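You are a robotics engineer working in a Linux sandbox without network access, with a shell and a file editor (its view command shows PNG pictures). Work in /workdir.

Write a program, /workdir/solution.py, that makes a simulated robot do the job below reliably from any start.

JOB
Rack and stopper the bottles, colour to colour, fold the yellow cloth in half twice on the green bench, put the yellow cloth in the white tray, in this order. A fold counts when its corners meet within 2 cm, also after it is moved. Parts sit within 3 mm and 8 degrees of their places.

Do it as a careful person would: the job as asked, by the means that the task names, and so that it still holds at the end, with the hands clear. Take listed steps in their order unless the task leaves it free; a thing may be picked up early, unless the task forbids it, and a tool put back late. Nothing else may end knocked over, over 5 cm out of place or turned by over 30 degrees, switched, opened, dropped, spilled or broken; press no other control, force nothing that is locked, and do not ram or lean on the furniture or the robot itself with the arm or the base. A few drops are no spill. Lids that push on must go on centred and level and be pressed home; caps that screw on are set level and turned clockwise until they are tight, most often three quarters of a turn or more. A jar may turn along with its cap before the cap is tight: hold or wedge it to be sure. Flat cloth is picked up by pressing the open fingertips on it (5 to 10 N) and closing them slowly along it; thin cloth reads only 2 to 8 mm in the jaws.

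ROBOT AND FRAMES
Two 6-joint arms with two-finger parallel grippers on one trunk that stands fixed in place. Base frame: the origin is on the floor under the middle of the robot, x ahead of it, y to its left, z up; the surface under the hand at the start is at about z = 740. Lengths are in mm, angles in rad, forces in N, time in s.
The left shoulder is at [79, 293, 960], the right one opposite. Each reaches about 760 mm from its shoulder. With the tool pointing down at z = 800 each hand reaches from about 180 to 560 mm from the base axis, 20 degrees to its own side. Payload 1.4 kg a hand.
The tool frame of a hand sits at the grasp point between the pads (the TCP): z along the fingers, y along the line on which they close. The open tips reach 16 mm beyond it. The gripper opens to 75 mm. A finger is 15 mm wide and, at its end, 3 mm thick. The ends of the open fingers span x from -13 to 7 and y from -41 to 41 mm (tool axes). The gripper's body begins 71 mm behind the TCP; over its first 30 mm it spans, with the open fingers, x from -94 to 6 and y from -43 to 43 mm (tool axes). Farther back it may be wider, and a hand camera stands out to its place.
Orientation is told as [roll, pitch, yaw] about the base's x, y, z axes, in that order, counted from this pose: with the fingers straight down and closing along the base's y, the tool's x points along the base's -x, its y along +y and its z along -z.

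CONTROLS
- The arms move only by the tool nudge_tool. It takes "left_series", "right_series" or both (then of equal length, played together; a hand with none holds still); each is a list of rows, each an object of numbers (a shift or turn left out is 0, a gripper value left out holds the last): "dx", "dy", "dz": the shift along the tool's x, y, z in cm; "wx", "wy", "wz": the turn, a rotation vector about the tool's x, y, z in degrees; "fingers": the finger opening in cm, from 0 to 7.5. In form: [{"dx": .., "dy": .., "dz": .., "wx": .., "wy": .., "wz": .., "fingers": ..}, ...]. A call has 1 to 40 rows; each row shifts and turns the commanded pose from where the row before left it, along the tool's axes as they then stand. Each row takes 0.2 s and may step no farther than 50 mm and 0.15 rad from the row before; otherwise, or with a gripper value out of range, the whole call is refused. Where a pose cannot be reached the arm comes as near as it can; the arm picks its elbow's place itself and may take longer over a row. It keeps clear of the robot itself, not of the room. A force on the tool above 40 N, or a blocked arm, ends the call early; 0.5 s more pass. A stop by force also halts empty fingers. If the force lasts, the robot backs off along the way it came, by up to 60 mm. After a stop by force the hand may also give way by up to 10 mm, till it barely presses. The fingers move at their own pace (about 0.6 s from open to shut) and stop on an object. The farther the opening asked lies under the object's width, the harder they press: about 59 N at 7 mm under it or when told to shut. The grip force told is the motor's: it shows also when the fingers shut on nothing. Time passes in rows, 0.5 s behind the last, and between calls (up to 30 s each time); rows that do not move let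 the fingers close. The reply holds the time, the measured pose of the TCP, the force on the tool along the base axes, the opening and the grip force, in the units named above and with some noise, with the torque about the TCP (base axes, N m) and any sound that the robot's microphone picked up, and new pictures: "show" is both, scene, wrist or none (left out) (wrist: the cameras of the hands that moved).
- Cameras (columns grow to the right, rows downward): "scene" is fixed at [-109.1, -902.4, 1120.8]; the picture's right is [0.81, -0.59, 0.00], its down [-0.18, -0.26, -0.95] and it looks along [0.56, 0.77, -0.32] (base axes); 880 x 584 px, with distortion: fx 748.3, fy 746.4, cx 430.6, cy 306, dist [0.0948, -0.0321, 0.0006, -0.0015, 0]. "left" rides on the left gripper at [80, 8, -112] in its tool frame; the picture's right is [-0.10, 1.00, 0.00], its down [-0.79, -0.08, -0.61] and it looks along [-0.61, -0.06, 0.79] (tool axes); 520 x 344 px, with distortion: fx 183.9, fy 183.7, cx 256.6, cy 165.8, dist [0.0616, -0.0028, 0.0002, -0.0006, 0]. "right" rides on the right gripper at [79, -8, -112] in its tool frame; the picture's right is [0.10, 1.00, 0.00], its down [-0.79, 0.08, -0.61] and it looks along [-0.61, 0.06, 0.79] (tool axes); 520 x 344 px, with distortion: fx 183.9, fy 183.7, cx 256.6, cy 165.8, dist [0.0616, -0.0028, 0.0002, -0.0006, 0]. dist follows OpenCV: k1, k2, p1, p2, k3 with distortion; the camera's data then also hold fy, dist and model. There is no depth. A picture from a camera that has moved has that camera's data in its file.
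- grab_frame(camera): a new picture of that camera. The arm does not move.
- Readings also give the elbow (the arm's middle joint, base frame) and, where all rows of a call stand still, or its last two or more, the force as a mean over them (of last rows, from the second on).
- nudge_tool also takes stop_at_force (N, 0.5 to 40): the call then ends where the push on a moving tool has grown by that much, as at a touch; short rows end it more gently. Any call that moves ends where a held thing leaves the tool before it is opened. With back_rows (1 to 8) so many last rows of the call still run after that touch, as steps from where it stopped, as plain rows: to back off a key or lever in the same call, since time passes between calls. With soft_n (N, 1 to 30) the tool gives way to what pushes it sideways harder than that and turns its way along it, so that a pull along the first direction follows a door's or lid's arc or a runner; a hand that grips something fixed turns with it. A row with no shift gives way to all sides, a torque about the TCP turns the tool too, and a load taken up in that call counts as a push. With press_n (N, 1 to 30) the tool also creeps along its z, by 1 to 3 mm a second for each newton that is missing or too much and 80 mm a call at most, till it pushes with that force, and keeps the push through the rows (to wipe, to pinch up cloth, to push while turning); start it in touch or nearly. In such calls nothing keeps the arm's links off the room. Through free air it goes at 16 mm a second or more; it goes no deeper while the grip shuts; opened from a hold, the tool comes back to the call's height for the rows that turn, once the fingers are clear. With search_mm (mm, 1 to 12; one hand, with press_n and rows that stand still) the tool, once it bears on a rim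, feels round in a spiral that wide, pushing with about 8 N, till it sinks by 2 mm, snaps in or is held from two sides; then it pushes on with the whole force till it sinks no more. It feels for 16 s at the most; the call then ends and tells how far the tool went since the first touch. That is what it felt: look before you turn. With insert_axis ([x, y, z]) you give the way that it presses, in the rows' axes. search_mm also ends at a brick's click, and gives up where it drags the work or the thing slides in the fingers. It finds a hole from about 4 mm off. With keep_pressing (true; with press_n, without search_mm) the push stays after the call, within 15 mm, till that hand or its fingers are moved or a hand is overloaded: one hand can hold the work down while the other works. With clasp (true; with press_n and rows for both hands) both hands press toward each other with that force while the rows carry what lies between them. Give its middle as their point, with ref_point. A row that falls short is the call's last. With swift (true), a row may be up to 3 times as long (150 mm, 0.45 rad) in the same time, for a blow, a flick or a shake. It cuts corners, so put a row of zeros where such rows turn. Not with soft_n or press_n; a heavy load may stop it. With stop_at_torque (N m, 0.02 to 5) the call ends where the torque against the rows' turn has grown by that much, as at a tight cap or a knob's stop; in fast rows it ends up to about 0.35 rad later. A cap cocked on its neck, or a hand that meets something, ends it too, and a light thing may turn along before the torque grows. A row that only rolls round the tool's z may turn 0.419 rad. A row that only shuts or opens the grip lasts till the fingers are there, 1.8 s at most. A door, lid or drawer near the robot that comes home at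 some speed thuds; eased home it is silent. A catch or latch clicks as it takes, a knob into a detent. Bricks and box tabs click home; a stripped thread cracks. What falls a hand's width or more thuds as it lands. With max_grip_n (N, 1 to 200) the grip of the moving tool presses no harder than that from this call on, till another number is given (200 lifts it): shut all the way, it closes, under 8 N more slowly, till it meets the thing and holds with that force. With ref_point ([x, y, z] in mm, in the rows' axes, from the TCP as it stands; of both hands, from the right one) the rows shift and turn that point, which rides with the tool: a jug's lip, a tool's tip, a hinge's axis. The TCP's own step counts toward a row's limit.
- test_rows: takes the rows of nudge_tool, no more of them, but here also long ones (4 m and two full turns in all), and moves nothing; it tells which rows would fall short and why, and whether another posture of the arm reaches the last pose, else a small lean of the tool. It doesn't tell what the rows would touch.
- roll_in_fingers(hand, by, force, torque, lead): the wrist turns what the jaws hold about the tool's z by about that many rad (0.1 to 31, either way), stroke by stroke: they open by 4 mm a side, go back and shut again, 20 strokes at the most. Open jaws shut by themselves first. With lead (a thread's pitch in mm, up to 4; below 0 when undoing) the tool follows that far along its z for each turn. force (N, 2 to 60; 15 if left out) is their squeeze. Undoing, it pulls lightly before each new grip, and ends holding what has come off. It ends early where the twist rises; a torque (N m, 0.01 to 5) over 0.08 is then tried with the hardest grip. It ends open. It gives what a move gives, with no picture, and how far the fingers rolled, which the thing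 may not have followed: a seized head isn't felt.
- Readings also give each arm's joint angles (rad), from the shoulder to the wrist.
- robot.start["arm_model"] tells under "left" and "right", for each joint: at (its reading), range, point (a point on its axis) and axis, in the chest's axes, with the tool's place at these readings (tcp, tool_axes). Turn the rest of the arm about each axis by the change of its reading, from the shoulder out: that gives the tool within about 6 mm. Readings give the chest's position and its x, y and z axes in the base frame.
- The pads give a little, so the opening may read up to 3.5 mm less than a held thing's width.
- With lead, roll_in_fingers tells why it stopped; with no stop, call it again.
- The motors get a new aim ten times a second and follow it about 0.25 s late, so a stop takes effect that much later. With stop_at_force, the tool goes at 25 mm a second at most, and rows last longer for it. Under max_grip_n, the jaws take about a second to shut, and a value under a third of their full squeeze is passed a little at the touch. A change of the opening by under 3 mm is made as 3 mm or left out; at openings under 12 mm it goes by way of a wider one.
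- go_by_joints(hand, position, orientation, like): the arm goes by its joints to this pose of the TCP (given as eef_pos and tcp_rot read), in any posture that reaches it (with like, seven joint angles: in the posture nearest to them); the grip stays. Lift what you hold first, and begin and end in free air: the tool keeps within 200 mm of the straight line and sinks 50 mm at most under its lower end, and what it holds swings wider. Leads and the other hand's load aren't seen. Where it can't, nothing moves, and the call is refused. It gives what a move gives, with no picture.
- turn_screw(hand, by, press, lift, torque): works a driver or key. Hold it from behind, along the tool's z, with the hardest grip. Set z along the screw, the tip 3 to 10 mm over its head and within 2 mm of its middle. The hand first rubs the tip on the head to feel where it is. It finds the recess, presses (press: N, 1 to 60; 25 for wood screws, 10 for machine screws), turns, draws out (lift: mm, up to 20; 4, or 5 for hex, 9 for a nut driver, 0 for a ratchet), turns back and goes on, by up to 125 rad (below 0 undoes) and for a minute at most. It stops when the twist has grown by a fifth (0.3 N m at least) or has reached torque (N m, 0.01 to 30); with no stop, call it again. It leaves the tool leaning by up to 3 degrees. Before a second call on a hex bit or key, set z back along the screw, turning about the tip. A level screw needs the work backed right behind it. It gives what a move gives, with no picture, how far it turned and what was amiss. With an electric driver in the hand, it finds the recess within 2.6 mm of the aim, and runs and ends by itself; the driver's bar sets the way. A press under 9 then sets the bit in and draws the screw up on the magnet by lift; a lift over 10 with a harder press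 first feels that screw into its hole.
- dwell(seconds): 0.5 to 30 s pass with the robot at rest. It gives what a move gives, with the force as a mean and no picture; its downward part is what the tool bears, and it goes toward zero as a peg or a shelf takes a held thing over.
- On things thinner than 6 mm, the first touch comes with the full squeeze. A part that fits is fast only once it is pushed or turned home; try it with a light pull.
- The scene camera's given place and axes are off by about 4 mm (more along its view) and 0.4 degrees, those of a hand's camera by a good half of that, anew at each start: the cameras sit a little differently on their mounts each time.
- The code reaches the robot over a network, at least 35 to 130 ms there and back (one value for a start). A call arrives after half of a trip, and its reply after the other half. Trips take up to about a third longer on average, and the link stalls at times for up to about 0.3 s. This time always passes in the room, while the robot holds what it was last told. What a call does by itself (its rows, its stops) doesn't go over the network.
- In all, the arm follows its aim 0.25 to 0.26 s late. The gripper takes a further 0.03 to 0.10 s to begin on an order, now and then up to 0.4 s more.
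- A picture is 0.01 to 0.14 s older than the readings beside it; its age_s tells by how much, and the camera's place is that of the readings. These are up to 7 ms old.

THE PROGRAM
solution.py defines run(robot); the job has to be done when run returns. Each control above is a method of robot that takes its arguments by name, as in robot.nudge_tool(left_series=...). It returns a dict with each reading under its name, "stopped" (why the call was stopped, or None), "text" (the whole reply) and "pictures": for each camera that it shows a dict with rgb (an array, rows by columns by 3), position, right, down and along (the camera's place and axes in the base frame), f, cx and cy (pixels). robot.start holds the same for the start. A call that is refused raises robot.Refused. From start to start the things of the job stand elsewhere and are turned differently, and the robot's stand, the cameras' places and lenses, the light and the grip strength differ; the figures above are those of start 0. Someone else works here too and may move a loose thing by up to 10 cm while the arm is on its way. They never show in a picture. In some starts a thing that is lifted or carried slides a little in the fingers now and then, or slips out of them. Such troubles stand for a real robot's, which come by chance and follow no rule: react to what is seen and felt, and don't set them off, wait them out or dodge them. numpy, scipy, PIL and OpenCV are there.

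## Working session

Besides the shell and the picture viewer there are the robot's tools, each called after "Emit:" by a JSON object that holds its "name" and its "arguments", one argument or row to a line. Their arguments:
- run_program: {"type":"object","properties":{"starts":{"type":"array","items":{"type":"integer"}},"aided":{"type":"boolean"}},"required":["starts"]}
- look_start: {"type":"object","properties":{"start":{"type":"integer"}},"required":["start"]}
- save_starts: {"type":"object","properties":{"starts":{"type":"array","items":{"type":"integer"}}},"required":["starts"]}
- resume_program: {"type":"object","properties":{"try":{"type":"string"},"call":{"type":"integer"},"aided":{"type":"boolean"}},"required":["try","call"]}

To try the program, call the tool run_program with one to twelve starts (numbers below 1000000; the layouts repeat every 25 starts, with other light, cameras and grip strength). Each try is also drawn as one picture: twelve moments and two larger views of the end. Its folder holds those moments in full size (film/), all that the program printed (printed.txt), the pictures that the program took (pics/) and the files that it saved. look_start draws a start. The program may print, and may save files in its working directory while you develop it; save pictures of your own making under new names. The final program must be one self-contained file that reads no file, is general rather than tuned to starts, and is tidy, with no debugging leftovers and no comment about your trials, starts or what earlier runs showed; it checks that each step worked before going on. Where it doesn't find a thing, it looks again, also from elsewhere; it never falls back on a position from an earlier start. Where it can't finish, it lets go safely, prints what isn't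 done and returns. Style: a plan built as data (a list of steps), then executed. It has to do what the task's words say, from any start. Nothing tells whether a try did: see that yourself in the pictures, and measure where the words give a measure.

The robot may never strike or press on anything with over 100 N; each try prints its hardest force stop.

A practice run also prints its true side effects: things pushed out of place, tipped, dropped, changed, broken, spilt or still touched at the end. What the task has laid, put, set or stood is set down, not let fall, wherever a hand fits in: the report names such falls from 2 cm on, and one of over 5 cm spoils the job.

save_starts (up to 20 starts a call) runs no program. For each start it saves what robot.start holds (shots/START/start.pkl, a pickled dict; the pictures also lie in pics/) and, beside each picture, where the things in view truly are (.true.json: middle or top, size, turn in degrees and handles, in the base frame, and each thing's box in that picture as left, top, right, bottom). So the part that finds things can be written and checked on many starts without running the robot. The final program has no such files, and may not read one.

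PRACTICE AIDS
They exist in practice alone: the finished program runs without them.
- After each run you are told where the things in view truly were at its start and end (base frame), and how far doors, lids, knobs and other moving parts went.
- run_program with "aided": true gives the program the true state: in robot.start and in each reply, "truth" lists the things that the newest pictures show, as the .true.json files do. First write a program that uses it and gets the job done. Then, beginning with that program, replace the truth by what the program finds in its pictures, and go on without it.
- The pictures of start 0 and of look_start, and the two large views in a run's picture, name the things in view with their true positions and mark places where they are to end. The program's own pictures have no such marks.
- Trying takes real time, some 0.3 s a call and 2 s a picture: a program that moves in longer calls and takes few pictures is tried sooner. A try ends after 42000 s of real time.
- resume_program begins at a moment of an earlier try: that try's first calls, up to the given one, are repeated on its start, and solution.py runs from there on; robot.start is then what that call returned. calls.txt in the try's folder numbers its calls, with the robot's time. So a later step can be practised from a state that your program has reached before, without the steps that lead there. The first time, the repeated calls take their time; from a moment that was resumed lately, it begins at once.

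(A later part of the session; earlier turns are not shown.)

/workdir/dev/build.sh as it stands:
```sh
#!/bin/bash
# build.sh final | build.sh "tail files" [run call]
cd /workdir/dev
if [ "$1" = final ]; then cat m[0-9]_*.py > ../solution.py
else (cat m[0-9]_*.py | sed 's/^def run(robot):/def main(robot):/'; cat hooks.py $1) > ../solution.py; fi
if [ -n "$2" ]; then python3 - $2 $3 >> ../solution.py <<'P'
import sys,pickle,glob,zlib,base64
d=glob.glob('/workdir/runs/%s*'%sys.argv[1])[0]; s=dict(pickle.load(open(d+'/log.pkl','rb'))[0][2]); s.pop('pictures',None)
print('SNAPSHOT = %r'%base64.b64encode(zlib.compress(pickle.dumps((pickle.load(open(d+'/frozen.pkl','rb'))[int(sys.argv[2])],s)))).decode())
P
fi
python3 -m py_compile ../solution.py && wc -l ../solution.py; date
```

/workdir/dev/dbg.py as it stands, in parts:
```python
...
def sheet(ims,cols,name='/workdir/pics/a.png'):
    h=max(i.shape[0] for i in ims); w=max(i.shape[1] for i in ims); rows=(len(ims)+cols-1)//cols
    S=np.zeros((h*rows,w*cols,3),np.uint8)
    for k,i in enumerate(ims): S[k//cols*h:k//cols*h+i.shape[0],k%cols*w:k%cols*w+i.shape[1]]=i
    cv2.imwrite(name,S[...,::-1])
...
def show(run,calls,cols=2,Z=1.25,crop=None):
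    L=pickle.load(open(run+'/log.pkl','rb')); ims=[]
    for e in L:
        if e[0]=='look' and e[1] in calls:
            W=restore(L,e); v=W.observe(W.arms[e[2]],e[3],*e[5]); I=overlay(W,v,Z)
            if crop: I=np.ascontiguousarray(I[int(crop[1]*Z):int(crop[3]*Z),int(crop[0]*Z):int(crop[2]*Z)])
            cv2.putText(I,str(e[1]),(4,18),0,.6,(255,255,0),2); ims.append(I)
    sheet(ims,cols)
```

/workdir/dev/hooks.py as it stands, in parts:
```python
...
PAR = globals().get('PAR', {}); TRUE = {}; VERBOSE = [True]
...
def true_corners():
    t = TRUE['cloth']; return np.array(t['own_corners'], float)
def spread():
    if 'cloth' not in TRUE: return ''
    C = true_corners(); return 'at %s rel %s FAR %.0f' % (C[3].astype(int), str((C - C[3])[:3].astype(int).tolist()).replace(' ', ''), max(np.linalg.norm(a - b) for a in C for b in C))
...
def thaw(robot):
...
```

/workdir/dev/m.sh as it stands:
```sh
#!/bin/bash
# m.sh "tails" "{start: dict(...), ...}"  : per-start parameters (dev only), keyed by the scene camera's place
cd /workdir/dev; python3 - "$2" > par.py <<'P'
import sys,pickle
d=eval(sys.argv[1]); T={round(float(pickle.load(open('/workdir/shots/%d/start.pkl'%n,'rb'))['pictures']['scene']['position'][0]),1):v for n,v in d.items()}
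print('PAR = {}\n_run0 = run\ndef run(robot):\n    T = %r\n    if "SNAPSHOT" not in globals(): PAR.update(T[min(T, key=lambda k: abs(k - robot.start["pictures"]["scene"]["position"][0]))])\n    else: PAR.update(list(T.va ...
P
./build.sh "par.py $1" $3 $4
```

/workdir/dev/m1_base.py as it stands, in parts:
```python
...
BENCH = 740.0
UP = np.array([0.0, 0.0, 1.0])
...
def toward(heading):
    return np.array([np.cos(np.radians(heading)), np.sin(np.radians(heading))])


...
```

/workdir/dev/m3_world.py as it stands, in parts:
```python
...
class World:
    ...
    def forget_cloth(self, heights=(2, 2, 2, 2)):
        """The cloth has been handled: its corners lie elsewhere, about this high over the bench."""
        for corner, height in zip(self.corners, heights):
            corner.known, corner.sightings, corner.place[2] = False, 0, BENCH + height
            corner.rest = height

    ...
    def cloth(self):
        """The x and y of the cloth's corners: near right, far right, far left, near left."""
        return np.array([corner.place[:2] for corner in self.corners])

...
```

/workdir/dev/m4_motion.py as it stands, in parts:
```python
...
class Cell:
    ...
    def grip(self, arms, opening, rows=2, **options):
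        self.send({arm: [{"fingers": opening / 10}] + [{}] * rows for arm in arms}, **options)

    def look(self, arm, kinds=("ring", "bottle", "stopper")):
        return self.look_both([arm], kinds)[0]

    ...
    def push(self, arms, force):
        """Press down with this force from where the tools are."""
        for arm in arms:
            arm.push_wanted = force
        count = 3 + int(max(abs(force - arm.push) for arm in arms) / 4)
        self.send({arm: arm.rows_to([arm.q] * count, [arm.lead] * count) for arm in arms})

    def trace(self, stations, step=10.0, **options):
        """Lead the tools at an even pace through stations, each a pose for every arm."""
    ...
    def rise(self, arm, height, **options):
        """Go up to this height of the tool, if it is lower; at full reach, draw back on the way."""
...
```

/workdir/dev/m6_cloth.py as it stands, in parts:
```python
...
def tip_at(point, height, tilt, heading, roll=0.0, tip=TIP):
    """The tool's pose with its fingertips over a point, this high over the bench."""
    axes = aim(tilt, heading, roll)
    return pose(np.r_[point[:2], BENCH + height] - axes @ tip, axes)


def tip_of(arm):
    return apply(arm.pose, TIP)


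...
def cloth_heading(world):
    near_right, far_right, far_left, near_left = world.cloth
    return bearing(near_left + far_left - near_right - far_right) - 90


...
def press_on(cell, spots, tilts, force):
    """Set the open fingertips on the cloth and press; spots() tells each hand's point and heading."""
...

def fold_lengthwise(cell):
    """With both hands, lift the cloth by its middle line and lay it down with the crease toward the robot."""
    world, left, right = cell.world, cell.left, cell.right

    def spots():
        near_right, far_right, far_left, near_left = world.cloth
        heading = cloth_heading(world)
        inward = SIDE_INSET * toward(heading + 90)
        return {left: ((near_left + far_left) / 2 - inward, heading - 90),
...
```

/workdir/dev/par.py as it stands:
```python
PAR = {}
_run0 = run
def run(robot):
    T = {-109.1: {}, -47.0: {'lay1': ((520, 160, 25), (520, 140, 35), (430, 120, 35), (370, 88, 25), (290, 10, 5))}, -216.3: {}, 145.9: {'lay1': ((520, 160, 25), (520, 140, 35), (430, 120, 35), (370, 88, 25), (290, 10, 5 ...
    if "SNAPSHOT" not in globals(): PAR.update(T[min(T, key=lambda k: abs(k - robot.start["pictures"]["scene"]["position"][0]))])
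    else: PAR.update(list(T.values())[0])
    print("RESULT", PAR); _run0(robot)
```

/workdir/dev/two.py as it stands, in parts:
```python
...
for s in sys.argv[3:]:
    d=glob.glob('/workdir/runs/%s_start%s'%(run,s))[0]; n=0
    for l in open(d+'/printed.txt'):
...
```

```bash
cd /workdir/dev; cat > g2.py <<'P'
def crel(arm): return str((true_corners() - tip_of(arm) * [1, 1, 0] - UP * BENCH).round().astype(int).tolist()).replace(' ', '')
LAYS = {0: ((70, 185, 30), (135, 180, 40), (130, 160, 45), (-40, 126, 45), (-135, 12, 32)),
        1: ((70, 185, 30), (150, 180, 45), (140, 165, 45), (-55, 104, 45), (-140, 12, 32))}
def main(robot):
    cell = thaw(robot); world, arm = cell.world, cell.right
    if {'inset', 'open', 'tilt0', 'yaw'} & set(PAR):
        globals()['PINCH_OPENING'] = PAR.get('open', 42)
        cell.push([arm], 0); cell.rise(arm, BENCH + 100, step=12)
        press_on(cell, lambda: {arm: (world.cloth[1:3].mean(0) - PAR.get('inset', 39) * toward(cloth_heading(world)), cloth_heading(world) + PAR.get('yaw', 0))}, {arm: PAR.get('tilt0', 10)}, PAR.get('force', 7))
    if 'push' in PAR: cell.push([arm], PAR['push'])
    cell.look(arm, []); c0 = true_corners(); o = ['in %.0f,%.0f' % tuple(c0[[1, 0], 0] / 2 + c0[[2, 3], 0] / 2 - tip_of(arm)[0])]
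    cell.world.forget_cloth((5, 3, 3, 5))
    for _ in range(3):
        with suppress(Trouble):
            cell.grip([arm], 0, rows=PAR.get('rows', 3), max_grip_n=PAR.get('grip', 200), **PAR.get('opt', {})); break
    cell.look(arm, ["corner"]); d = true_corners() - c0
    o.append('top %.0f,%.0f low %.0f,%.0f w%.1f f%.0f' % (d[1:3, 0].mean(), (d[1, 1] - d[2, 1]) / 2, d[[0, 3], 0].mean(), (d[0, 1] - d[3, 1]) / 2, arm.width, cell.reply['right_finger_force']))
    if (d[0, 1] - d[3, 1]) / 2 > 14:
        cell.push([arm], 0); point = tip_of(arm)[:2]; tilt = PAR.get('tilt', 10); lay = PAR.get('lay', 1)
        for k, station in enumerate([tip_at(point, 30, 10, 0), tip_at(point + [0, 20], 120, tilt, 0, 10)] + [tip_at(point + [0, y], h, tilt, 0, r) for y, h, r in LAYS.get(lay, lay)]):
            cell.trace([{arm: station}], step=9)
            print("RESULT way", tip_of(arm).round(), crel(arm), arm.width)
            if k == 3: o.append('hang %s w%.1f' % (crel(arm), arm.width))
        o.append(spread().split('rel ')[1])
    print('RESULT SUM', PAR, ' | '.join(o))
P
cat > g.sh <<'P'
#!/bin/bash
for d in $(ls -d /workdir/runs/* | tail -${1:-1}); do echo "$(basename $d) $(grep -h "RESULT SUM\|Error" $d/printed.txt | cut -c12-260)"; done
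P
cat > h.sh <<'P'
#!/bin/bash
# h.sh RUN_start CALL "dict args"
cd /workdir/dev; ./m.sh ${T:-g2.py} "{0: dict($3)}" $1 $2 > /dev/null
P
chmod +x h.sh; ./h.sh 058_start3 63 "grip=15, rows=7"
```

```text
(no output)
```

Emit:
{"name": "resume_program", "arguments": {
  "try": "058_start3",
  "call": 63,
  "aided": true
}}

```text
start 3: the program ran to its end; ended at 123 s after 3 calls; force stops 0; side effects: bottle cloth is still touched; picture: runs/059_start3/film.png
truly, at the start (base frame, mm): bottle rack middle [440.0, 210.0, 753.0], turned -90.0 degrees; red density bottle middle [641.0, 131.0, 783.0], turned -86.0 degrees; red stopper middle [566.0, 198.0, 765.0], turned -86.0 degrees; blue density bottle middle [631.0, 275.0, 783.0], turned -86.0 degrees; blue stopper middle [571.0, 126.0, 765.0], turned -86.0 degrees; black density bottle middle [636.0, 203.0, 783.0], turned -86.0 degrees; black stopper middle [561.0, 270.0, 765.0], turned -86.0 degrees; yellow cloth middle [514.0, -110.0, 741.0], its own corners [[367.0, -276.0, 741.0], [664.0, -279.0, 742.0], [662.0, 60.0, 741.0], [364.0, 56.0, 746.0]], 100% lying open; green bench top [520.0, -110.0, 740.0], turned -90.0 degrees; cloth tray top [510.0, -440.0, 744.0], turned -90.0 degrees
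truly, at the end (base frame, mm): bottle rack middle [440.0, 210.0, 753.0], turned -90.0 degrees; red density bottle middle [641.0, 131.0, 783.0], turned -86.0 degrees; red stopper middle [566.0, 198.0, 765.0], turned -86.0 degrees; blue density bottle middle [631.0, 275.0, 783.0], turned -86.0 degrees; blue stopper middle [571.0, 126.0, 765.0], turned -86.0 degrees; black density bottle middle [636.0, 203.0, 783.0], turned -86.0 degrees; black stopper middle [561.0, 270.0, 765.0], turned -86.0 degrees; yellow cloth middle [358.0, -106.0, 743.0], its own corners [[426.0, -267.0, 741.0], [438.0, -251.0, 743.0], [441.0, 39.0, 742.0], [427.0, 56.0, 741.0]], 50% lying open; green bench top [520.0, -110.0, 740.0], turned -90.0 degrees; cloth tray top [510.0, -440.0, 744.0], turned -90.0 degrees; white tray middle [510.0, -440.0, 752.0], turned -90.0 degrees; bottle tray middle [606.0, 201.0, 748.0], turned -86.0 degrees; density bottle leaflet middle [805.0, -110.0, 873.0], turned -90.0 degrees
```

```bash
cd /workdir/dev; ./h.sh 058_start3 63 "push=3.5"
```

```text
(no output)
```

Emit:
{"name": "resume_program", "arguments": {
  "try": "058_start3",
  "call": 63,
  "aided": true
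}}

```text
start 3: the program ran to its end; ended at 122 s after 4 calls; force stops 0; side effects: bottle cloth is still touched; picture: runs/060_start3/film.png
truly, at the start (base frame, mm): bottle rack middle [440.0, 210.0, 753.0], turned -90.0 degrees; red density bottle middle [641.0, 131.0, 783.0], turned -86.0 degrees; red stopper middle [566.0, 198.0, 765.0], turned -86.0 degrees; blue density bottle middle [631.0, 275.0, 783.0], turned -86.0 degrees; blue stopper middle [571.0, 126.0, 765.0], turned -86.0 degrees; black density bottle middle [636.0, 203.0, 783.0], turned -86.0 degrees; black stopper middle [561.0, 270.0, 765.0], turned -86.0 degrees; yellow cloth middle [514.0, -110.0, 741.0], its own corners [[367.0, -276.0, 741.0], [664.0, -279.0, 742.0], [662.0, 60.0, 741.0], [364.0, 56.0, 746.0]], 100% lying open; green bench top [520.0, -110.0, 740.0], turned -90.0 degrees; cloth tray top [510.0, -440.0, 744.0], turned -90.0 degrees
truly, at the end (base frame, mm): bottle rack middle [440.0, 210.0, 753.0], turned -90.0 degrees; red density bottle middle [641.0, 131.0, 783.0], turned -86.0 degrees; red stopper middle [566.0, 198.0, 765.0], turned -86.0 degrees; blue density bottle middle [631.0, 275.0, 783.0], turned -86.0 degrees; blue stopper middle [571.0, 126.0, 765.0], turned -86.0 degrees; black density bottle middle [636.0, 203.0, 783.0], turned -86.0 degrees; black stopper middle [561.0, 270.0, 765.0], turned -86.0 degrees; yellow cloth middle [359.0, -106.0, 743.0], its own corners [[427.0, -267.0, 741.0], [441.0, -248.0, 742.0], [442.0, 38.0, 741.0], [427.0, 57.0, 741.0]], 50% lying open; green bench top [520.0, -110.0, 740.0], turned -90.0 degrees; cloth tray top [510.0, -440.0, 744.0], turned -90.0 degrees; white tray middle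 [510.0, -440.0, 752.0], turned -90.0 degrees; bottle tray middle [606.0, 201.0, 748.0], turned -86.0 degrees; density bottle leaflet middle [805.0, -110.0, 873.0], turned -90.0 degrees
```

```bash
cd /workdir/dev; ./h.sh 058_start3 63 "inset=33"
```

```text
(no output)
```

Emit:
{"name": "resume_program", "arguments": {
  "try": "058_start3",
  "call": 63,
  "aided": true
}}

```text
start 3: the program ran to its end; ended at 123 s after 4 calls; force stops 0; side effects: none; picture: runs/061_start3/film.png
truly, at the start (base frame, mm): bottle rack middle [440.0, 210.0, 753.0], turned -90.0 degrees; red density bottle middle [641.0, 131.0, 783.0], turned -86.0 degrees; red stopper middle [566.0, 198.0, 765.0], turned -86.0 degrees; blue density bottle middle [631.0, 275.0, 783.0], turned -86.0 degrees; blue stopper middle [571.0, 126.0, 765.0], turned -86.0 degrees; black density bottle middle [636.0, 203.0, 783.0], turned -86.0 degrees; black stopper middle [561.0, 270.0, 765.0], turned -86.0 degrees; yellow cloth middle [514.0, -110.0, 741.0], its own corners [[367.0, -276.0, 741.0], [664.0, -279.0, 742.0], [662.0, 60.0, 741.0], [364.0, 56.0, 746.0]], 100% lying open; green bench top [520.0, -110.0, 740.0], turned -90.0 degrees; cloth tray top [510.0, -440.0, 744.0], turned -90.0 degrees
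truly, at the end (base frame, mm): bottle rack middle [440.0, 210.0, 753.0], turned -90.0 degrees; red density bottle middle [641.0, 131.0, 783.0], turned -86.0 degrees; red stopper middle [566.0, 198.0, 765.0], turned -86.0 degrees; blue density bottle middle [631.0, 275.0, 783.0], turned -86.0 degrees; blue stopper middle [571.0, 126.0, 765.0], turned -86.0 degrees; black density bottle middle [636.0, 203.0, 783.0], turned -86.0 degrees; black stopper middle [561.0, 270.0, 765.0], turned -86.0 degrees; yellow cloth middle [354.0, -106.0, 741.0], its own corners [[423.0, -274.0, 741.0], [422.0, -276.0, 744.0], [425.0, 62.0, 743.0], [425.0, 63.0, 741.0]], 50% lying open; green bench top [520.0, -110.0, 740.0], turned -90.0 degrees; cloth tray top [510.0, -440.0, 744.0], turned -90.0 degrees; white tray middle [510.0, -440.0, 752.0], turned -90.0 degrees; bottle tray middle [606.0, 201.0, 748.0], turned -86.0 degrees; density bottle leaflet middle [805.0, -110.0, 873.0], turned -90.0 degrees
```

```bash
cd /workdir/dev; ./h.sh 058_start3 63 "open=48"
```

```text
(no output)
```

Emit:
{"name": "resume_program", "arguments": {
  "try": "058_start3",
  "call": 63,
  "aided": true
}}

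```text
start 3: the program ran to its end; ended at 123 s after 4 calls; force stops 0; side effects: none; picture: runs/062_start3/film.png
truly, at the start (base frame, mm): bottle rack middle [440.0, 210.0, 753.0], turned -90.0 degrees; red density bottle middle [641.0, 131.0, 783.0], turned -86.0 degrees; red stopper middle [566.0, 198.0, 765.0], turned -86.0 degrees; blue density bottle middle [631.0, 275.0, 783.0], turned -86.0 degrees; blue stopper middle [571.0, 126.0, 765.0], turned -86.0 degrees; black density bottle middle [636.0, 203.0, 783.0], turned -86.0 degrees; black stopper middle [561.0, 270.0, 765.0], turned -86.0 degrees; yellow cloth middle [514.0, -110.0, 741.0], its own corners [[367.0, -276.0, 741.0], [664.0, -279.0, 742.0], [662.0, 60.0, 741.0], [364.0, 56.0, 746.0]], 100% lying open; green bench top [520.0, -110.0, 740.0], turned -90.0 degrees; cloth tray top [510.0, -440.0, 744.0], turned -90.0 degrees
truly, at the end (base frame, mm): bottle rack middle [440.0, 210.0, 753.0], turned -90.0 degrees; red density bottle middle [641.0, 131.0, 783.0], turned -86.0 degrees; red stopper middle [566.0, 198.0, 765.0], turned -86.0 degrees; blue density bottle middle [631.0, 275.0, 783.0], turned -86.0 degrees; blue stopper middle [571.0, 126.0, 765.0], turned -86.0 degrees; black density bottle middle [636.0, 203.0, 783.0], turned -86.0 degrees; black stopper middle [561.0, 270.0, 765.0], turned -86.0 degrees; yellow cloth middle [354.0, -106.0, 741.0], its own corners [[423.0, -274.0, 741.0], [422.0, -276.0, 744.0], [425.0, 62.0, 743.0], [425.0, 63.0, 741.0]], 50% lying open; green bench top [520.0, -110.0, 740.0], turned -90.0 degrees; cloth tray top [510.0, -440.0, 744.0], turned -90.0 degrees; white tray middle [510.0, -440.0, 752.0], turned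 -90.0 degrees; bottle tray middle [606.0, 201.0, 748.0], turned -86.0 degrees; density bottle leaflet middle [805.0, -110.0, 873.0], turned -90.0 degrees
```

```bash
cd /workdir/dev; ./h.sh 058_start3 63 "open=36"
```

```text
(no output)
```

Emit:
{"name": "resume_program", "arguments": {
  "try": "058_start3",
  "call": 63,
  "aided": true
}}

```text
start 3: the program ran to its end; ended at 123 s after 4 calls; force stops 0; side effects: none; picture: runs/063_start3/film.png
truly, at the start (base frame, mm): bottle rack middle [440.0, 210.0, 753.0], turned -90.0 degrees; red density bottle middle [641.0, 131.0, 783.0], turned -86.0 degrees; red stopper middle [566.0, 198.0, 765.0], turned -86.0 degrees; blue density bottle middle [631.0, 275.0, 783.0], turned -86.0 degrees; blue stopper middle [571.0, 126.0, 765.0], turned -86.0 degrees; black density bottle middle [636.0, 203.0, 783.0], turned -86.0 degrees; black stopper middle [561.0, 270.0, 765.0], turned -86.0 degrees; yellow cloth middle [514.0, -110.0, 741.0], its own corners [[367.0, -276.0, 741.0], [664.0, -279.0, 742.0], [662.0, 60.0, 741.0], [364.0, 56.0, 746.0]], 100% lying open; green bench top [520.0, -110.0, 740.0], turned -90.0 degrees; cloth tray top [510.0, -440.0, 744.0], turned -90.0 degrees
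truly, at the end (base frame, mm): bottle rack middle [440.0, 210.0, 753.0], turned -90.0 degrees; red density bottle middle [641.0, 131.0, 783.0], turned -86.0 degrees; red stopper middle [566.0, 198.0, 765.0], turned -86.0 degrees; blue density bottle middle [631.0, 275.0, 783.0], turned -86.0 degrees; blue stopper middle [571.0, 126.0, 765.0], turned -86.0 degrees; black density bottle middle [636.0, 203.0, 783.0], turned -86.0 degrees; black stopper middle [561.0, 270.0, 765.0], turned -86.0 degrees; yellow cloth middle [354.0, -106.0, 741.0], its own corners [[423.0, -274.0, 741.0], [422.0, -276.0, 744.0], [425.0, 62.0, 743.0], [425.0, 63.0, 741.0]], 50% lying open; green bench top [520.0, -110.0, 740.0], turned -90.0 degrees; cloth tray top [510.0, -440.0, 744.0], turned -90.0 degrees; white tray middle [510.0, -440.0, 752.0], turned -90.0 degrees; bottle tray middle [606.0, 201.0, 748.0], turned -86.0 degrees; density bottle leaflet middle [805.0, -110.0, 873.0], turned -90.0 degrees
```

```bash
cd /workdir/dev; ./g.sh 5
```

```text
059_start3 {'grip': 15, 'rows': 7} in 39,39 | top 16,24 low 2,7 w2.4 f18
060_start3 {'push': 3.5} in 39,39 | top 18,26 low 3,6 w1.9 f57
061_start3 
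062_start3 
063_start3 
```

```bash
cd /workdir/dev; tail -n +1 ../runs/061_start3/printed.txt | grep -v '^$' | tail -3 | cut -c1-200; grep -E "^#.*look_both" ../runs/058_start3/printed.txt | sed -n '18,32p' | cut -c1-120;  grep -E "^#.*look_both" ../runs/058_start8/printed.txt | sed -n '18,32p' | cut -c1-120; for s in 3 8; do grep "1way" ../runs/058_start$s/printed.txt | cut -c8-160; done
```

```text
    raise Trouble("the cloth has moved")
<run_path>.Trouble: the cloth has moved
real time 9
#58 110s look_both<press_on:1463<fold_across:1560 R[ 387.5 -106.2  787.2] t10 w41.7 F[0. 0. 2.] 
#62 115s look_both<press_on:1472<fold_across:1560 R[ 386.6 -107.3  759.2] t10 w41.7 F[-2. -1. 10.] 
#65 120s look_both<look:982<fold_across:1566 R[ 387.  -107.4  759.4] t10 w2.0 F[ 0. -1. 10.] 
#78 149s look_both<look:982<find_cloth:1382 R[ 336.1 -202.7  931.7] t21 w11.9 F[ 2. -1.  1.] 
#80 152s look_both<look:982<find_cloth:1382 R[ 314.  -114.2  928.3] t21 w11.9 F[-3. -2. -2.] 
#83 155s look_both<look:982<find_cloth:1382 R[ 343.9 -171.8  929.3] t20 w11.9 F[-3. -1. -1.] 
#85 158s look_both<look:982<find_cloth:1382 R[ 317.  -113.   931.8] t22 w11.9 F[-0. -1. -0.] 
#87 160s look_both<look:982<find_cloth:1382 R[ 374.2 -143.8  930.5] t21 w11.9 F[-4. -1. -1.] 
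#89 163s look_both<look:982<find_cloth:1382 R[ 303.  -198.7  932.2] t21 w11.9 F[2. 2. 1.] 
#91 166s look_both<look:982<find_cloth:1382 R[ 404.5 -113.2  929. ] t21 w11.9 F[-6. -3. -0.] 
#93 168s look_both<look:982<find_cloth:1382 R[390.2 -88.5 930.1] t22 w11.9 F[3. 2. 1.] 
#95 172s look_both<look:982<find_cloth:1382 R[ 288.  -155.9  930.8] t21 w11.9 F[3. 1. 1.] 
#97 174s look_both<look:982<find_cloth:1382 R[ 345.9 -225.5  928.8] t20 w11.9 F[-3. -0. -1.] 
#99 177s look_both<look:982<find_cloth:1382 R[ 346.9 -167.2  931.5] t21 w11.9 F[-2. -2. -1.] 
#101 179s look_both<look:982<find_cloth:1382 R[ 315.9 -112.   931.8] t22 w11.9 F[ 3.  0. -1.] 
#59 110s look_both<press_on:1463<fold_across:1560 R[ 395.5 -112.5  827. ] t10 w41.9 F[-0.  1.  1.] 
#61 112s look_both<press_on:1463<fold_across:1560 R[ 392.6 -113.6  785.9] t10 w41.9 F[1. 0. 0.] 
#65 118s look_both<press_on:1472<fold_across:1560 R[ 393.3 -114.2  759. ] t10 w42.0 F[ 0.  1. 10.] 
#68 126s look_both<look:982<fold_across:1566 R[ 393.3 -114.1  759.3] t10 w4.6 F[ 0.  1. 11.] 
#81 156s look_both<look:982<find_cloth:1382 R[ 340.2 -206.7  931.2] t21 w12.2 F[2. 2. 0.] 
#83 158s look_both<look:982<find_cloth:1382 R[ 294.4 -170.5  931.4] t21 w12.2 F[3. 0. 0.] 
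#85 160s look_both<look:982<find_cloth:1382 R[ 342.  -188.8  929.8] t21 w12.2 F[-4. -1. -0.] 
#87 163s look_both<look:982<find_cloth:1382 R[ 268.  -228.7  931.8] t21 w12.2 F[2. 1. 1.] 
#109 209s look_both<look:982<check_in_tray:1445 R[ 420.  -424.3  928.5] t15 w12.2 F[ 4. -2.  0.] 
1way [ 511. -258.  766.] [514.  40. 765.] [[-128, -167, 1], [127, -171, 2], [132, 167, 1], [-128, 170, 5]]
1way [ 511. -258.  838.] [513.  38. 834.] [[-70, -170, 1], [77, -171, 2], [82, 167, 1], [-85, 166, 3]]
1way [ 519. -257.  900.] [519.  39. 897.] [[6, -169, 26], [26, -166, 33], [-1, 167, 23], [-16, 166, 20]]
1way [ 519. -257.  879.] [519.  39. 877.] [[5, -168, 4], [25, -168, 13], [13, 168, 6], [-13, 167, 2]]
1way [ 430. -257.  862.] [430.  39. 862.] [[48, -165, 1], [46, -169, 4], [52, 170, 2], [51, 170, 1]]
1way [ 372. -257.  831.] [371.  38. 830.] [[80, -165, 1], [77, -169, 2], [81, 170, 3], [81, 170, 1]]
1way [ 289. -258.  749.] [293.  38. 751.] [[134, -167, 1], [133, -169, 4], [136, 171, 3], [136, 171, 1]]
1way [ 510. -260.  766.] [514.  38. 766.] [[-129, -165, 1], [128, -170, 3], [132, 169, 1], [-125, 172, 5]]
1way [ 510. -258.  835.] [513.  40. 834.] [[-75, -167, 1], [78, -169, 1], [83, 170, 1], [-84, 169, 4]]
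1way [ 503. -259.  899.] [504.  40. 898.] [[-3, -168, 24], [10, -169, 29], [10, 168, 22], [-19, 166, 21]]
1way [ 506. -259.  901.] [504.  39. 897.] [[4, -169, 27], [16, -170, 32], [11, 167, 22], [-19, 166, 20]]
1way [ 488. -260.  871.] [490.  39. 871.] [[5, -169, 1], [20, -169, 2], [11, 169, 1], [-6, 168, 1]]
1way [ 440. -260.  862.] [440.  38. 862.] [[44, -168, 1], [52, -170, 2], [49, 169, 1], [40, 170, 1]]
1way [ 381. -259.  832.] [380.  39. 831.] [[76, -167, 1], [83, -170, 2], [89, 169, 2], [80, 169, 1]]
1way [ 294. -260.  750.] [294.  36. 753.] [[132, -169, 1], [136, -171, 5], [137, 168, 3], [135, 168, 1]]
```

```bash
cd /workdir/dev; cat > pre.py <<'P'
from dbg import *
import sys,os
# pre.py RUN k starts : k-th last look before the pressing of fold 2
run,k=sys.argv[1],int(sys.argv[2]); ims=[]
for s in sys.argv[3:]:
    d=glob.glob('/workdir/runs/%s_start%s'%(run,s))[0]
    ns=[int(l[1:].split()[0]) for l in open(d+'/printed.txt') if l.startswith('#') and 'look_both' in l and os.environ.get('P','fold_lengthwise') in l]
    for e in pickle.load(open(d+'/log.pkl','rb')):
        if e[0]=='look' and e[1]==ns[k] and e[2]=='right':
            I=np.array(e[3]['rgb'])[:230,60:460]; I=cv2.resize(I,None,fx=1.25,fy=1.25,interpolation=cv2.INTER_CUBIC); cv2.putText(I,'s%s #%d'%(s,e[1]),(4,18),0,.6,(255,0,0),2); ims.append(I)
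sheet(ims,3)
P
python3 pre.py 058 -1 0 2 8 3 9 11; cp ../pics/a.png ../pics/b.png;  P=check_halved python3 pre.py 058 -1 0 2 8 3 9 11; python3 -c "
import cv2,numpy as np
cv2.imwrite('/workdir/pics/a.png',np.vstack([cv2.imread('/workdir/pics/b.png'),cv2.imread('/workdir/pics/a.png')]))"
```

```text
Traceback (most recent call last):
  File "/workdir/dev/pre.py", line 9, in <module>
    if e[0]=='look' and e[1]==ns[k] and e[2]=='right':
                              ~~^^^
IndexError: list index out of range
```

View /workdir/pics/a.png

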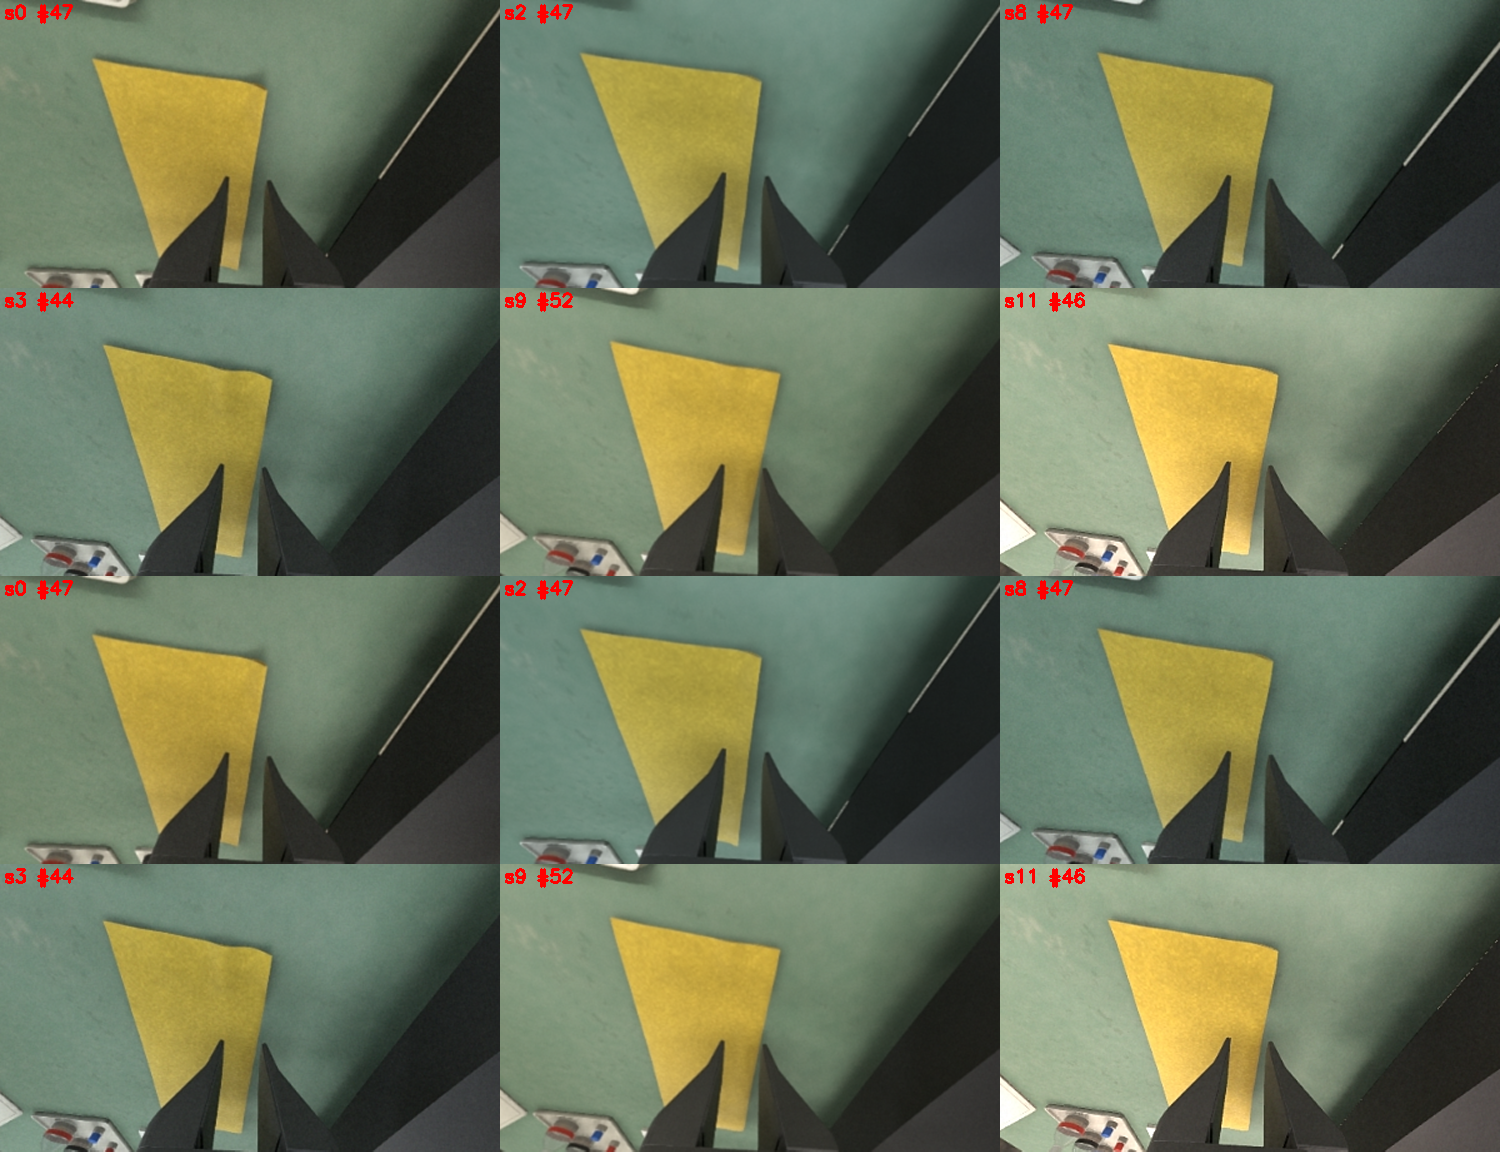

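```bash
cd /workdir/dev; sed -i 's/cell.push(\[arm\], 0); cell.rise(arm, BENCH + 100, step=12)$/cell.push([arm], 0); cell.rise(arm, BENCH + 100, step=12); find_cloth(cell, arm)/' g2.py; ./h.sh 058_start3 63 "inset=32"
```

```text
(no output)
```

Emit:
{"name": "resume_program", "arguments": {
  "try": "058_start3",
  "call": 63,
  "aided": true
}}

```text
start 3: the program ran to its end; ended at 143 s after 19 calls; force stops 0; side effects: bottle cloth is still touched; picture: runs/064_start3/film.png
truly, at the start (base frame, mm): bottle rack middle [440.0, 210.0, 753.0], turned -90.0 degrees; red density bottle middle [641.0, 131.0, 783.0], turned -86.0 degrees; red stopper middle [566.0, 198.0, 765.0], turned -86.0 degrees; blue density bottle middle [631.0, 275.0, 783.0], turned -86.0 degrees; blue stopper middle [571.0, 126.0, 765.0], turned -86.0 degrees; black density bottle middle [636.0, 203.0, 783.0], turned -86.0 degrees; black stopper middle [561.0, 270.0, 765.0], turned -86.0 degrees; yellow cloth middle [514.0, -110.0, 741.0], its own corners [[367.0, -276.0, 741.0], [664.0, -279.0, 742.0], [662.0, 60.0, 741.0], [364.0, 56.0, 746.0]], 100% lying open; green bench top [520.0, -110.0, 740.0], turned -90.0 degrees; cloth tray top [510.0, -440.0, 744.0], turned -90.0 degrees
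truly, at the end (base frame, mm): bottle rack middle [440.0, 210.0, 753.0], turned -90.0 degrees; red density bottle middle [641.0, 131.0, 783.0], turned -86.0 degrees; red stopper middle [566.0, 198.0, 765.0], turned -86.0 degrees; blue density bottle middle [631.0, 275.0, 783.0], turned -86.0 degrees; blue stopper middle [571.0, 126.0, 765.0], turned -86.0 degrees; black density bottle middle [636.0, 203.0, 783.0], turned -86.0 degrees; black stopper middle [561.0, 270.0, 765.0], turned -86.0 degrees; yellow cloth middle [359.0, -106.0, 743.0], its own corners [[428.0, -266.0, 741.0], [440.0, -250.0, 743.0], [446.0, 34.0, 741.0], [430.0, 55.0, 741.0]], 50% lying open; green bench top [520.0, -110.0, 740.0], turned -90.0 degrees; cloth tray top [510.0, -440.0, 744.0], turned -90.0 degrees; white tray middle [510.0, -440.0, 752.0], turned -90.0 degrees; bottle tray middle [606.0, 201.0, 748.0], turned -86.0 degrees; density bottle leaflet middle [805.0, -110.0, 873.0], turned -90.0 degrees
```

```bash
cd /workdir/dev; ./h.sh 058_start3 63 "open=49"
```

```text
(no output)
```

Emit:
{"name": "resume_program", "arguments": {
  "try": "058_start3",
  "call": 63,
  "aided": true
}}

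```text
start 3: the program ran to its end; ended at 163 s after 27 calls; force stops 0; side effects: bottle cloth is still touched; picture: runs/065_start3/film.png
truly, at the start (base frame, mm): bottle rack middle [440.0, 210.0, 753.0], turned -90.0 degrees; red density bottle middle [641.0, 131.0, 783.0], turned -86.0 degrees; red stopper middle [566.0, 198.0, 765.0], turned -86.0 degrees; blue density bottle middle [631.0, 275.0, 783.0], turned -86.0 degrees; blue stopper middle [571.0, 126.0, 765.0], turned -86.0 degrees; black density bottle middle [636.0, 203.0, 783.0], turned -86.0 degrees; black stopper middle [561.0, 270.0, 765.0], turned -86.0 degrees; yellow cloth middle [514.0, -110.0, 741.0], its own corners [[367.0, -276.0, 741.0], [664.0, -279.0, 742.0], [662.0, 60.0, 741.0], [364.0, 56.0, 746.0]], 100% lying open; green bench top [520.0, -110.0, 740.0], turned -90.0 degrees; cloth tray top [510.0, -440.0, 744.0], turned -90.0 degrees
truly, at the end (base frame, mm): bottle rack middle [440.0, 210.0, 753.0], turned -90.0 degrees; red density bottle middle [641.0, 131.0, 783.0], turned -86.0 degrees; red stopper middle [566.0, 198.0, 765.0], turned -86.0 degrees; blue density bottle middle [631.0, 275.0, 783.0], turned -86.0 degrees; blue stopper middle [571.0, 126.0, 765.0], turned -86.0 degrees; black density bottle middle [636.0, 203.0, 783.0], turned -86.0 degrees; black stopper middle [561.0, 270.0, 765.0], turned -86.0 degrees; yellow cloth middle [386.0, -168.0, 747.0], its own corners [[473.0, -119.0, 741.0], [413.0, -149.0, 741.0], [497.0, -136.0, 741.0], [464.0, -109.0, 741.0]], 27% lying open; green bench top [520.0, -110.0, 740.0], turned -90.0 degrees; cloth tray top [510.0, -440.0, 744.0], turned -90.0 degrees; white tray middle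 [510.0, -440.0, 752.0], turned -90.0 degrees; density bottle leaflet middle [805.0, -110.0, 873.0], turned -90.0 degrees
```

```bash
cd /workdir/dev; ./h.sh 058_start3 63 "open=35"
```

```text
(no output)
```

Emit:
{"name": "resume_program", "arguments": {
  "try": "058_start3",
  "call": 63,
  "aided": true
}}

```text
start 3: the program ran to its end; ended at 147 s after 19 calls; force stops 0; side effects: bottle cloth is still touched; picture: runs/066_start3/film.png
truly, at the start (base frame, mm): bottle rack middle [440.0, 210.0, 753.0], turned -90.0 degrees; red density bottle middle [641.0, 131.0, 783.0], turned -86.0 degrees; red stopper middle [566.0, 198.0, 765.0], turned -86.0 degrees; blue density bottle middle [631.0, 275.0, 783.0], turned -86.0 degrees; blue stopper middle [571.0, 126.0, 765.0], turned -86.0 degrees; black density bottle middle [636.0, 203.0, 783.0], turned -86.0 degrees; black stopper middle [561.0, 270.0, 765.0], turned -86.0 degrees; yellow cloth middle [514.0, -110.0, 741.0], its own corners [[367.0, -276.0, 741.0], [664.0, -279.0, 742.0], [662.0, 60.0, 741.0], [364.0, 56.0, 746.0]], 100% lying open; green bench top [520.0, -110.0, 740.0], turned -90.0 degrees; cloth tray top [510.0, -440.0, 744.0], turned -90.0 degrees
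truly, at the end (base frame, mm): bottle rack middle [440.0, 210.0, 753.0], turned -90.0 degrees; red density bottle middle [641.0, 131.0, 783.0], turned -86.0 degrees; red stopper middle [566.0, 198.0, 765.0], turned -86.0 degrees; blue density bottle middle [631.0, 275.0, 783.0], turned -86.0 degrees; blue stopper middle [571.0, 126.0, 765.0], turned -86.0 degrees; black density bottle middle [636.0, 203.0, 783.0], turned -86.0 degrees; black stopper middle [561.0, 270.0, 765.0], turned -86.0 degrees; yellow cloth middle [358.0, -106.0, 743.0], its own corners [[426.0, -268.0, 741.0], [437.0, -253.0, 743.0], [438.0, 42.0, 742.0], [428.0, 56.0, 741.0]], 50% lying open; green bench top [520.0, -110.0, 740.0], turned -90.0 degrees; cloth tray top [510.0, -440.0, 744.0], turned -90.0 degrees; white tray middle [510.0, -440.0, 752.0], turned -90.0 degrees; bottle tray middle [606.0, 201.0, 748.0], turned -86.0 degrees; density bottle leaflet middle [805.0, -110.0, 873.0], turned -90.0 degrees
```

```bash
cd /workdir/dev; ./h.sh 058_start3 63 "push=16"
```

```text
(no output)
```

Emit:
{"name": "resume_program", "arguments": {
  "try": "058_start3",
  "call": 63,
  "aided": true
}}

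```text
start 3: the program ran to its end; ended at 122 s after 4 calls; force stops 0; side effects: bottle cloth is still touched; picture: runs/067_start3/film.png
truly, at the start (base frame, mm): bottle rack middle [440.0, 210.0, 753.0], turned -90.0 degrees; red density bottle middle [641.0, 131.0, 783.0], turned -86.0 degrees; red stopper middle [566.0, 198.0, 765.0], turned -86.0 degrees; blue density bottle middle [631.0, 275.0, 783.0], turned -86.0 degrees; blue stopper middle [571.0, 126.0, 765.0], turned -86.0 degrees; black density bottle middle [636.0, 203.0, 783.0], turned -86.0 degrees; black stopper middle [561.0, 270.0, 765.0], turned -86.0 degrees; yellow cloth middle [514.0, -110.0, 741.0], its own corners [[367.0, -276.0, 741.0], [664.0, -279.0, 742.0], [662.0, 60.0, 741.0], [364.0, 56.0, 746.0]], 100% lying open; green bench top [520.0, -110.0, 740.0], turned -90.0 degrees; cloth tray top [510.0, -440.0, 744.0], turned -90.0 degrees
truly, at the end (base frame, mm): bottle rack middle [440.0, 210.0, 753.0], turned -90.0 degrees; red density bottle middle [641.0, 131.0, 783.0], turned -86.0 degrees; red stopper middle [566.0, 198.0, 765.0], turned -86.0 degrees; blue density bottle middle [631.0, 275.0, 783.0], turned -86.0 degrees; blue stopper middle [571.0, 126.0, 765.0], turned -86.0 degrees; black density bottle middle [636.0, 203.0, 783.0], turned -86.0 degrees; black stopper middle [561.0, 270.0, 765.0], turned -86.0 degrees; yellow cloth middle [359.0, -106.0, 743.0], its own corners [[428.0, -266.0, 741.0], [439.0, -250.0, 743.0], [443.0, 34.0, 742.0], [429.0, 55.0, 741.0]], 50% lying open; green bench top [520.0, -110.0, 740.0], turned -90.0 degrees; cloth tray top [510.0, -440.0, 744.0], turned -90.0 degrees; white tray middle [510.0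, -440.0, 752.0], turned -90.0 degrees; bottle tray middle [606.0, 201.0, 748.0], turned -86.0 degrees; density bottle leaflet middle [805.0, -110.0, 873.0], turned -90.0 degrees
```

```bash
cd /workdir/dev; ./g.sh 4
```

```text
064_start3 {'inset': 32} in 34,34 | top 20,27 low 5,8 w2.0 f58
065_start3 {'open': 49} in 41,41 | top 22,30 low 21,29 w3.7 f57 | hang [[84,-26,39],[81,-31,41],[91,-27,57],[71,-13,34]] w3.6 | [[9,-10,0],[-51,-40,0],[33,-27,0]] FAR 85
066_start3 {'open': 35} in 41,41 | top 14,22 low 3,6 w2.4 f17
067_start3 {'push': 16} in 39,39 | top 18,28 low 4,8 w2.0 f57
```

```bash
cd /workdir/dev; grep "RESULT way" ../runs/065_start3/printed.txt | cut -c8-140; ls ../runs/065_start3/film; python3 - <<'P'
import cv2,glob,numpy as np,pickle
fs=sorted(glob.glob('/workdir/runs/065_start3/film/*.png')); print(cv2.imread(fs[0]).shape)
for n in range(15):
    p=pickle.load(open('/workdir/shots/%d/start.pkl'%n,'rb'))['pictures']['scene']; print(n,np.round(p['position']),end='; ')
P
```

```text
way [ 385. -106.  769.] [[52,-145,1],[53,-145,4],[80,123,2],[78,125,1]] 3.6
way [383. -88. 860.] [[85,-58,1],[85,-59,4],[99,32,8],[95,31,1]] 3.6
way [383. -36. 925.] [[90,-19,50],[87,-26,53],[94,-17,66],[74,-10,44]] 3.6
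way [380.  43. 918.] [[84,-26,39],[81,-31,41],[91,-27,57],[71,-13,34]] 3.6
way [383.  34. 904.] [[71,-28,22],[67,-35,23],[70,-28,37],[56,-13,18]] 3.6
way [ 385. -161.  844.] [[88,66,1],[31,35,1],[103,42,2],[78,75,1]] 3.6
way [ 386. -244.  755.] [[87,125,1],[27,95,1],[111,108,1],[78,135,1]] 3.7
00_115s.png
01_122s.png
02_122s.png
03_129s.png
04_137s.png
05_137s.png
06_144s.png
07_144s.png
08_153s.png
09_163s.png
10_163s.png
11_163s.png
(400, 640, 3)
0 [-109. -902. 1121.]; 1 [ -47. -800. 1063.]; 2 [ -216. -1137.  1190.]; 3 [ 146. -970. 1138.]; 4 [ 241. -975. 1065.]; 5 [ 200.  974. 1087.]; 6 [    7. -1168.  1328.]; 7 [ 217. -798. 1289.]; 8 [ -29. -900. 1112.]; 9 [ -192. -1006.  1444.]; 10 [ 197. -918. 1236.]; 11 [ -98. -801. 1135.]; 12 [ 124. -919. 1149.]; 13 [   6. -842. 1238.]; 14 [  58. -984. 1145.]; 
```

View /workdir/runs/065_start3/film.png

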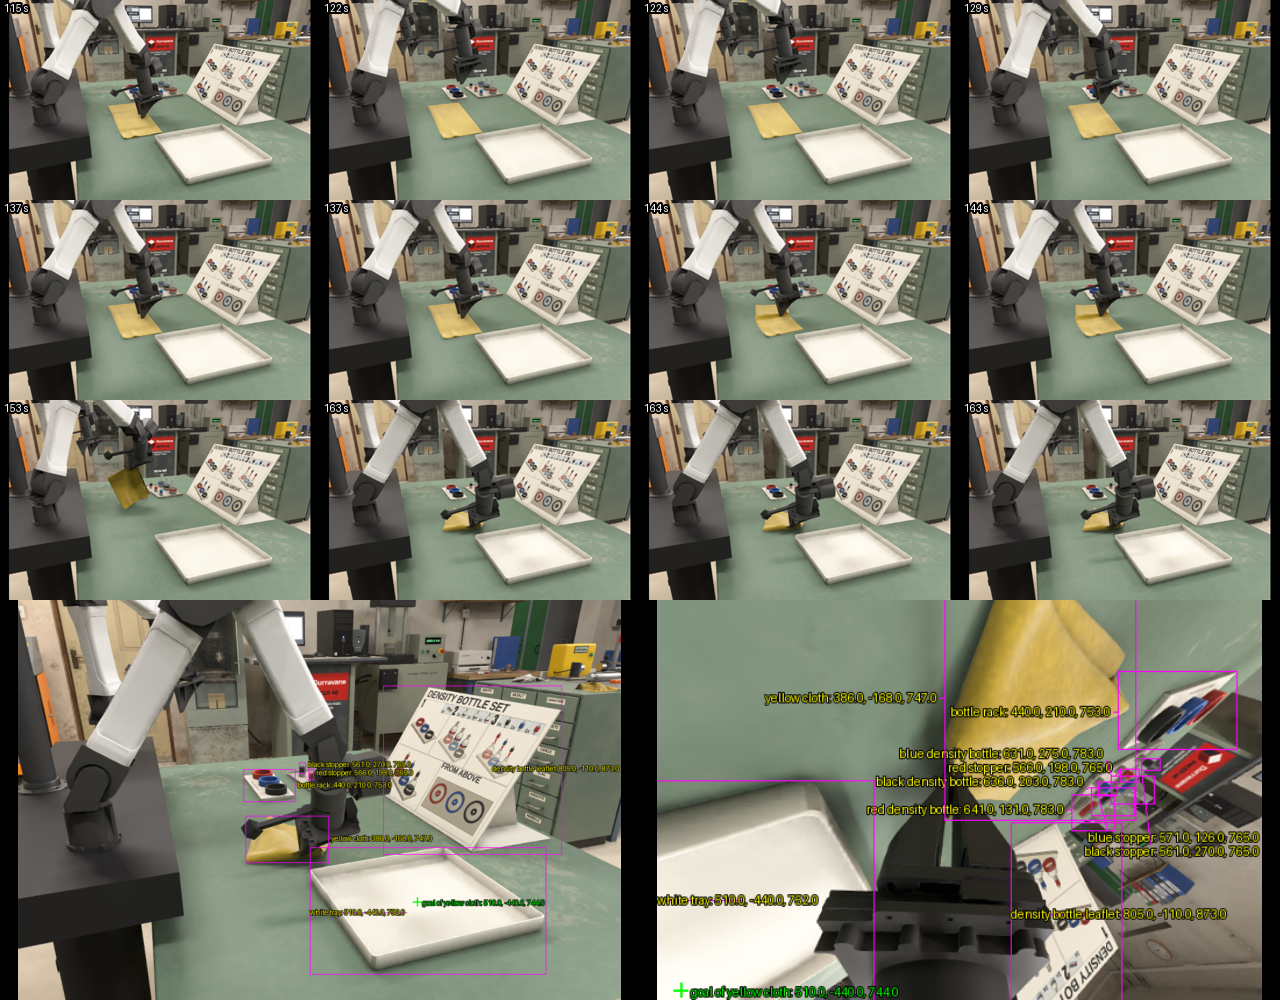

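```bash
cd /workdir/runs; for d in 041_start*; do echo "$d $(grep -h 'RESULT var' $d/printed.txt | sed -E 's/RESULT var (\S+).*FAR ([0-9]+).*/\1:\2/' | tr '\n' ' ')"; done; for d in 040_start*; do echo "$d $(grep -h 'RESULT var' $d/printed.txt | sed -E 's/RESULT var (\S+).*FAR ([0-9]+).*/\1:\2/' | tr '\n' ' ')"; done; grep -h 'RESULT var' 041_start[34]/printed.txt | cut -c12-170 | sed 's/, /,/g' | head -8
```

```text
041_start10 b25r30:60 b25r45:79 m25r45:61 s25r45:58 m0r45:65 
041_start12 b25r45:10 b25r30:12 m25r45:12 s25r45:14 m0r45:13 
041_start3 b25r30:26 b25r45:53 m25r45:51 s25r45:42 m0r45:62 
041_start4 b25r45:71 b25r30:70 m25r45:67 s25r45:57 m0r45:76 
041_start5 b25r45:17 m25r45:21 s25r45:16 m0r45:7 
041_start6 b25r45:35 m25r45:57 s25r45:63 m0r45:43 
041_start7 b25r45:338 m25r45:339 s25r45:339 m0r45:340 
041_start9 b25r45:31 m25r45:13 s25r45:17 m0r45:19 
040_start10 mid:20 roll10:18 base:12 roll50:9 level:37 diamond:34 fast:37 steep:39 
040_start11 roll50:10 level:41 diamond:48 fast:47 steep:51 mid:48 roll10:57 base:55 
040_start12 fast:214 steep:195 mid:193 base:186 roll50:158 diamond:163 
040_start3 roll50:10 level:39 diamond:49 fast:48 steep:52 mid:48 roll10:51 base:50 
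040_start4 
040_start5 base:14 roll50:17 diamond:18 fast:11 steep:30 mid:33 
040_start6 diamond:78 fast:42 steep:49 mid:69 base:67 roll50:62 
040_start7 steep:25 mid:24 base:18 roll50:14 diamond:20 fast:14 
040_start8 base:8 roll50:10 level:25 diamond:14 fast:10 steep:14 mid:13 roll10:14 
040_start9 diamond:42 fast:38 steep:91 mid:77 base:77 roll50:74 
b25r30 at [433 -96 743] rel [[3,-2,-2],[-12,-9,-1],[13,-3,-2]] FAR 26 hang [[46,43,-151],[45,34,-152],[54,61,-138],[44,46,-149]] 4.6
b25r45 at [433 -91 749] rel [[4,-1,-7],[-27,-14,4],[24,-10,-8]] FAR 53 hang [[46,43,-152],[36,41,-152],[60,36,-140],[38,46,-151]] 4.4
m25r45 at [437 -93 757] rel [[0,-2,-12],[-27,-22,-1],[20,-11,-16]] FAR 51 hang [[41,49,-151],[29,44,-150],[60,40,-139],[36,52,-151]] 4.4
s25r45 at [421 -89 759] rel [[-3,-1,-5],[-14,-12,3],[23,-7,-17]] FAR 42 hang [[38,51,-153],[35,43,-151],[60,42,-140],[35,53,-153]] 4.4
m0r45 at [455 -97 743] rel [[1,-1,-2],[-43,-12,11],[18,-13,-2]] FAR 62 hang [[50,25,-156],[44,19,-154],[67,12,-142],[48,28,-155]] 4.2
b25r45 at [391 -18 742] rel [[62,-21,1],[65,-29,-1],[20,-15,3]] FAR 71 hang [[85,34,-125],[66,-18,-142],[44,33,-139],[44,34,-159]] 3.1
b25r30 at [403 -24 741] rel [[56,-24,2],[60,-37,0],[15,-12,3]] FAR 70 hang [[76,53,-126],[63,-36,-144],[43,35,-141],[29,34,-163]] 3.1
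m25r45 at [407 -20 741] rel [[52,-21,1],[58,-33,0],[16,-16,3]] FAR 67 hang [[85,36,-126],[62,-39,-143],[52,34,-136],[36,36,-161]] 3.1
```

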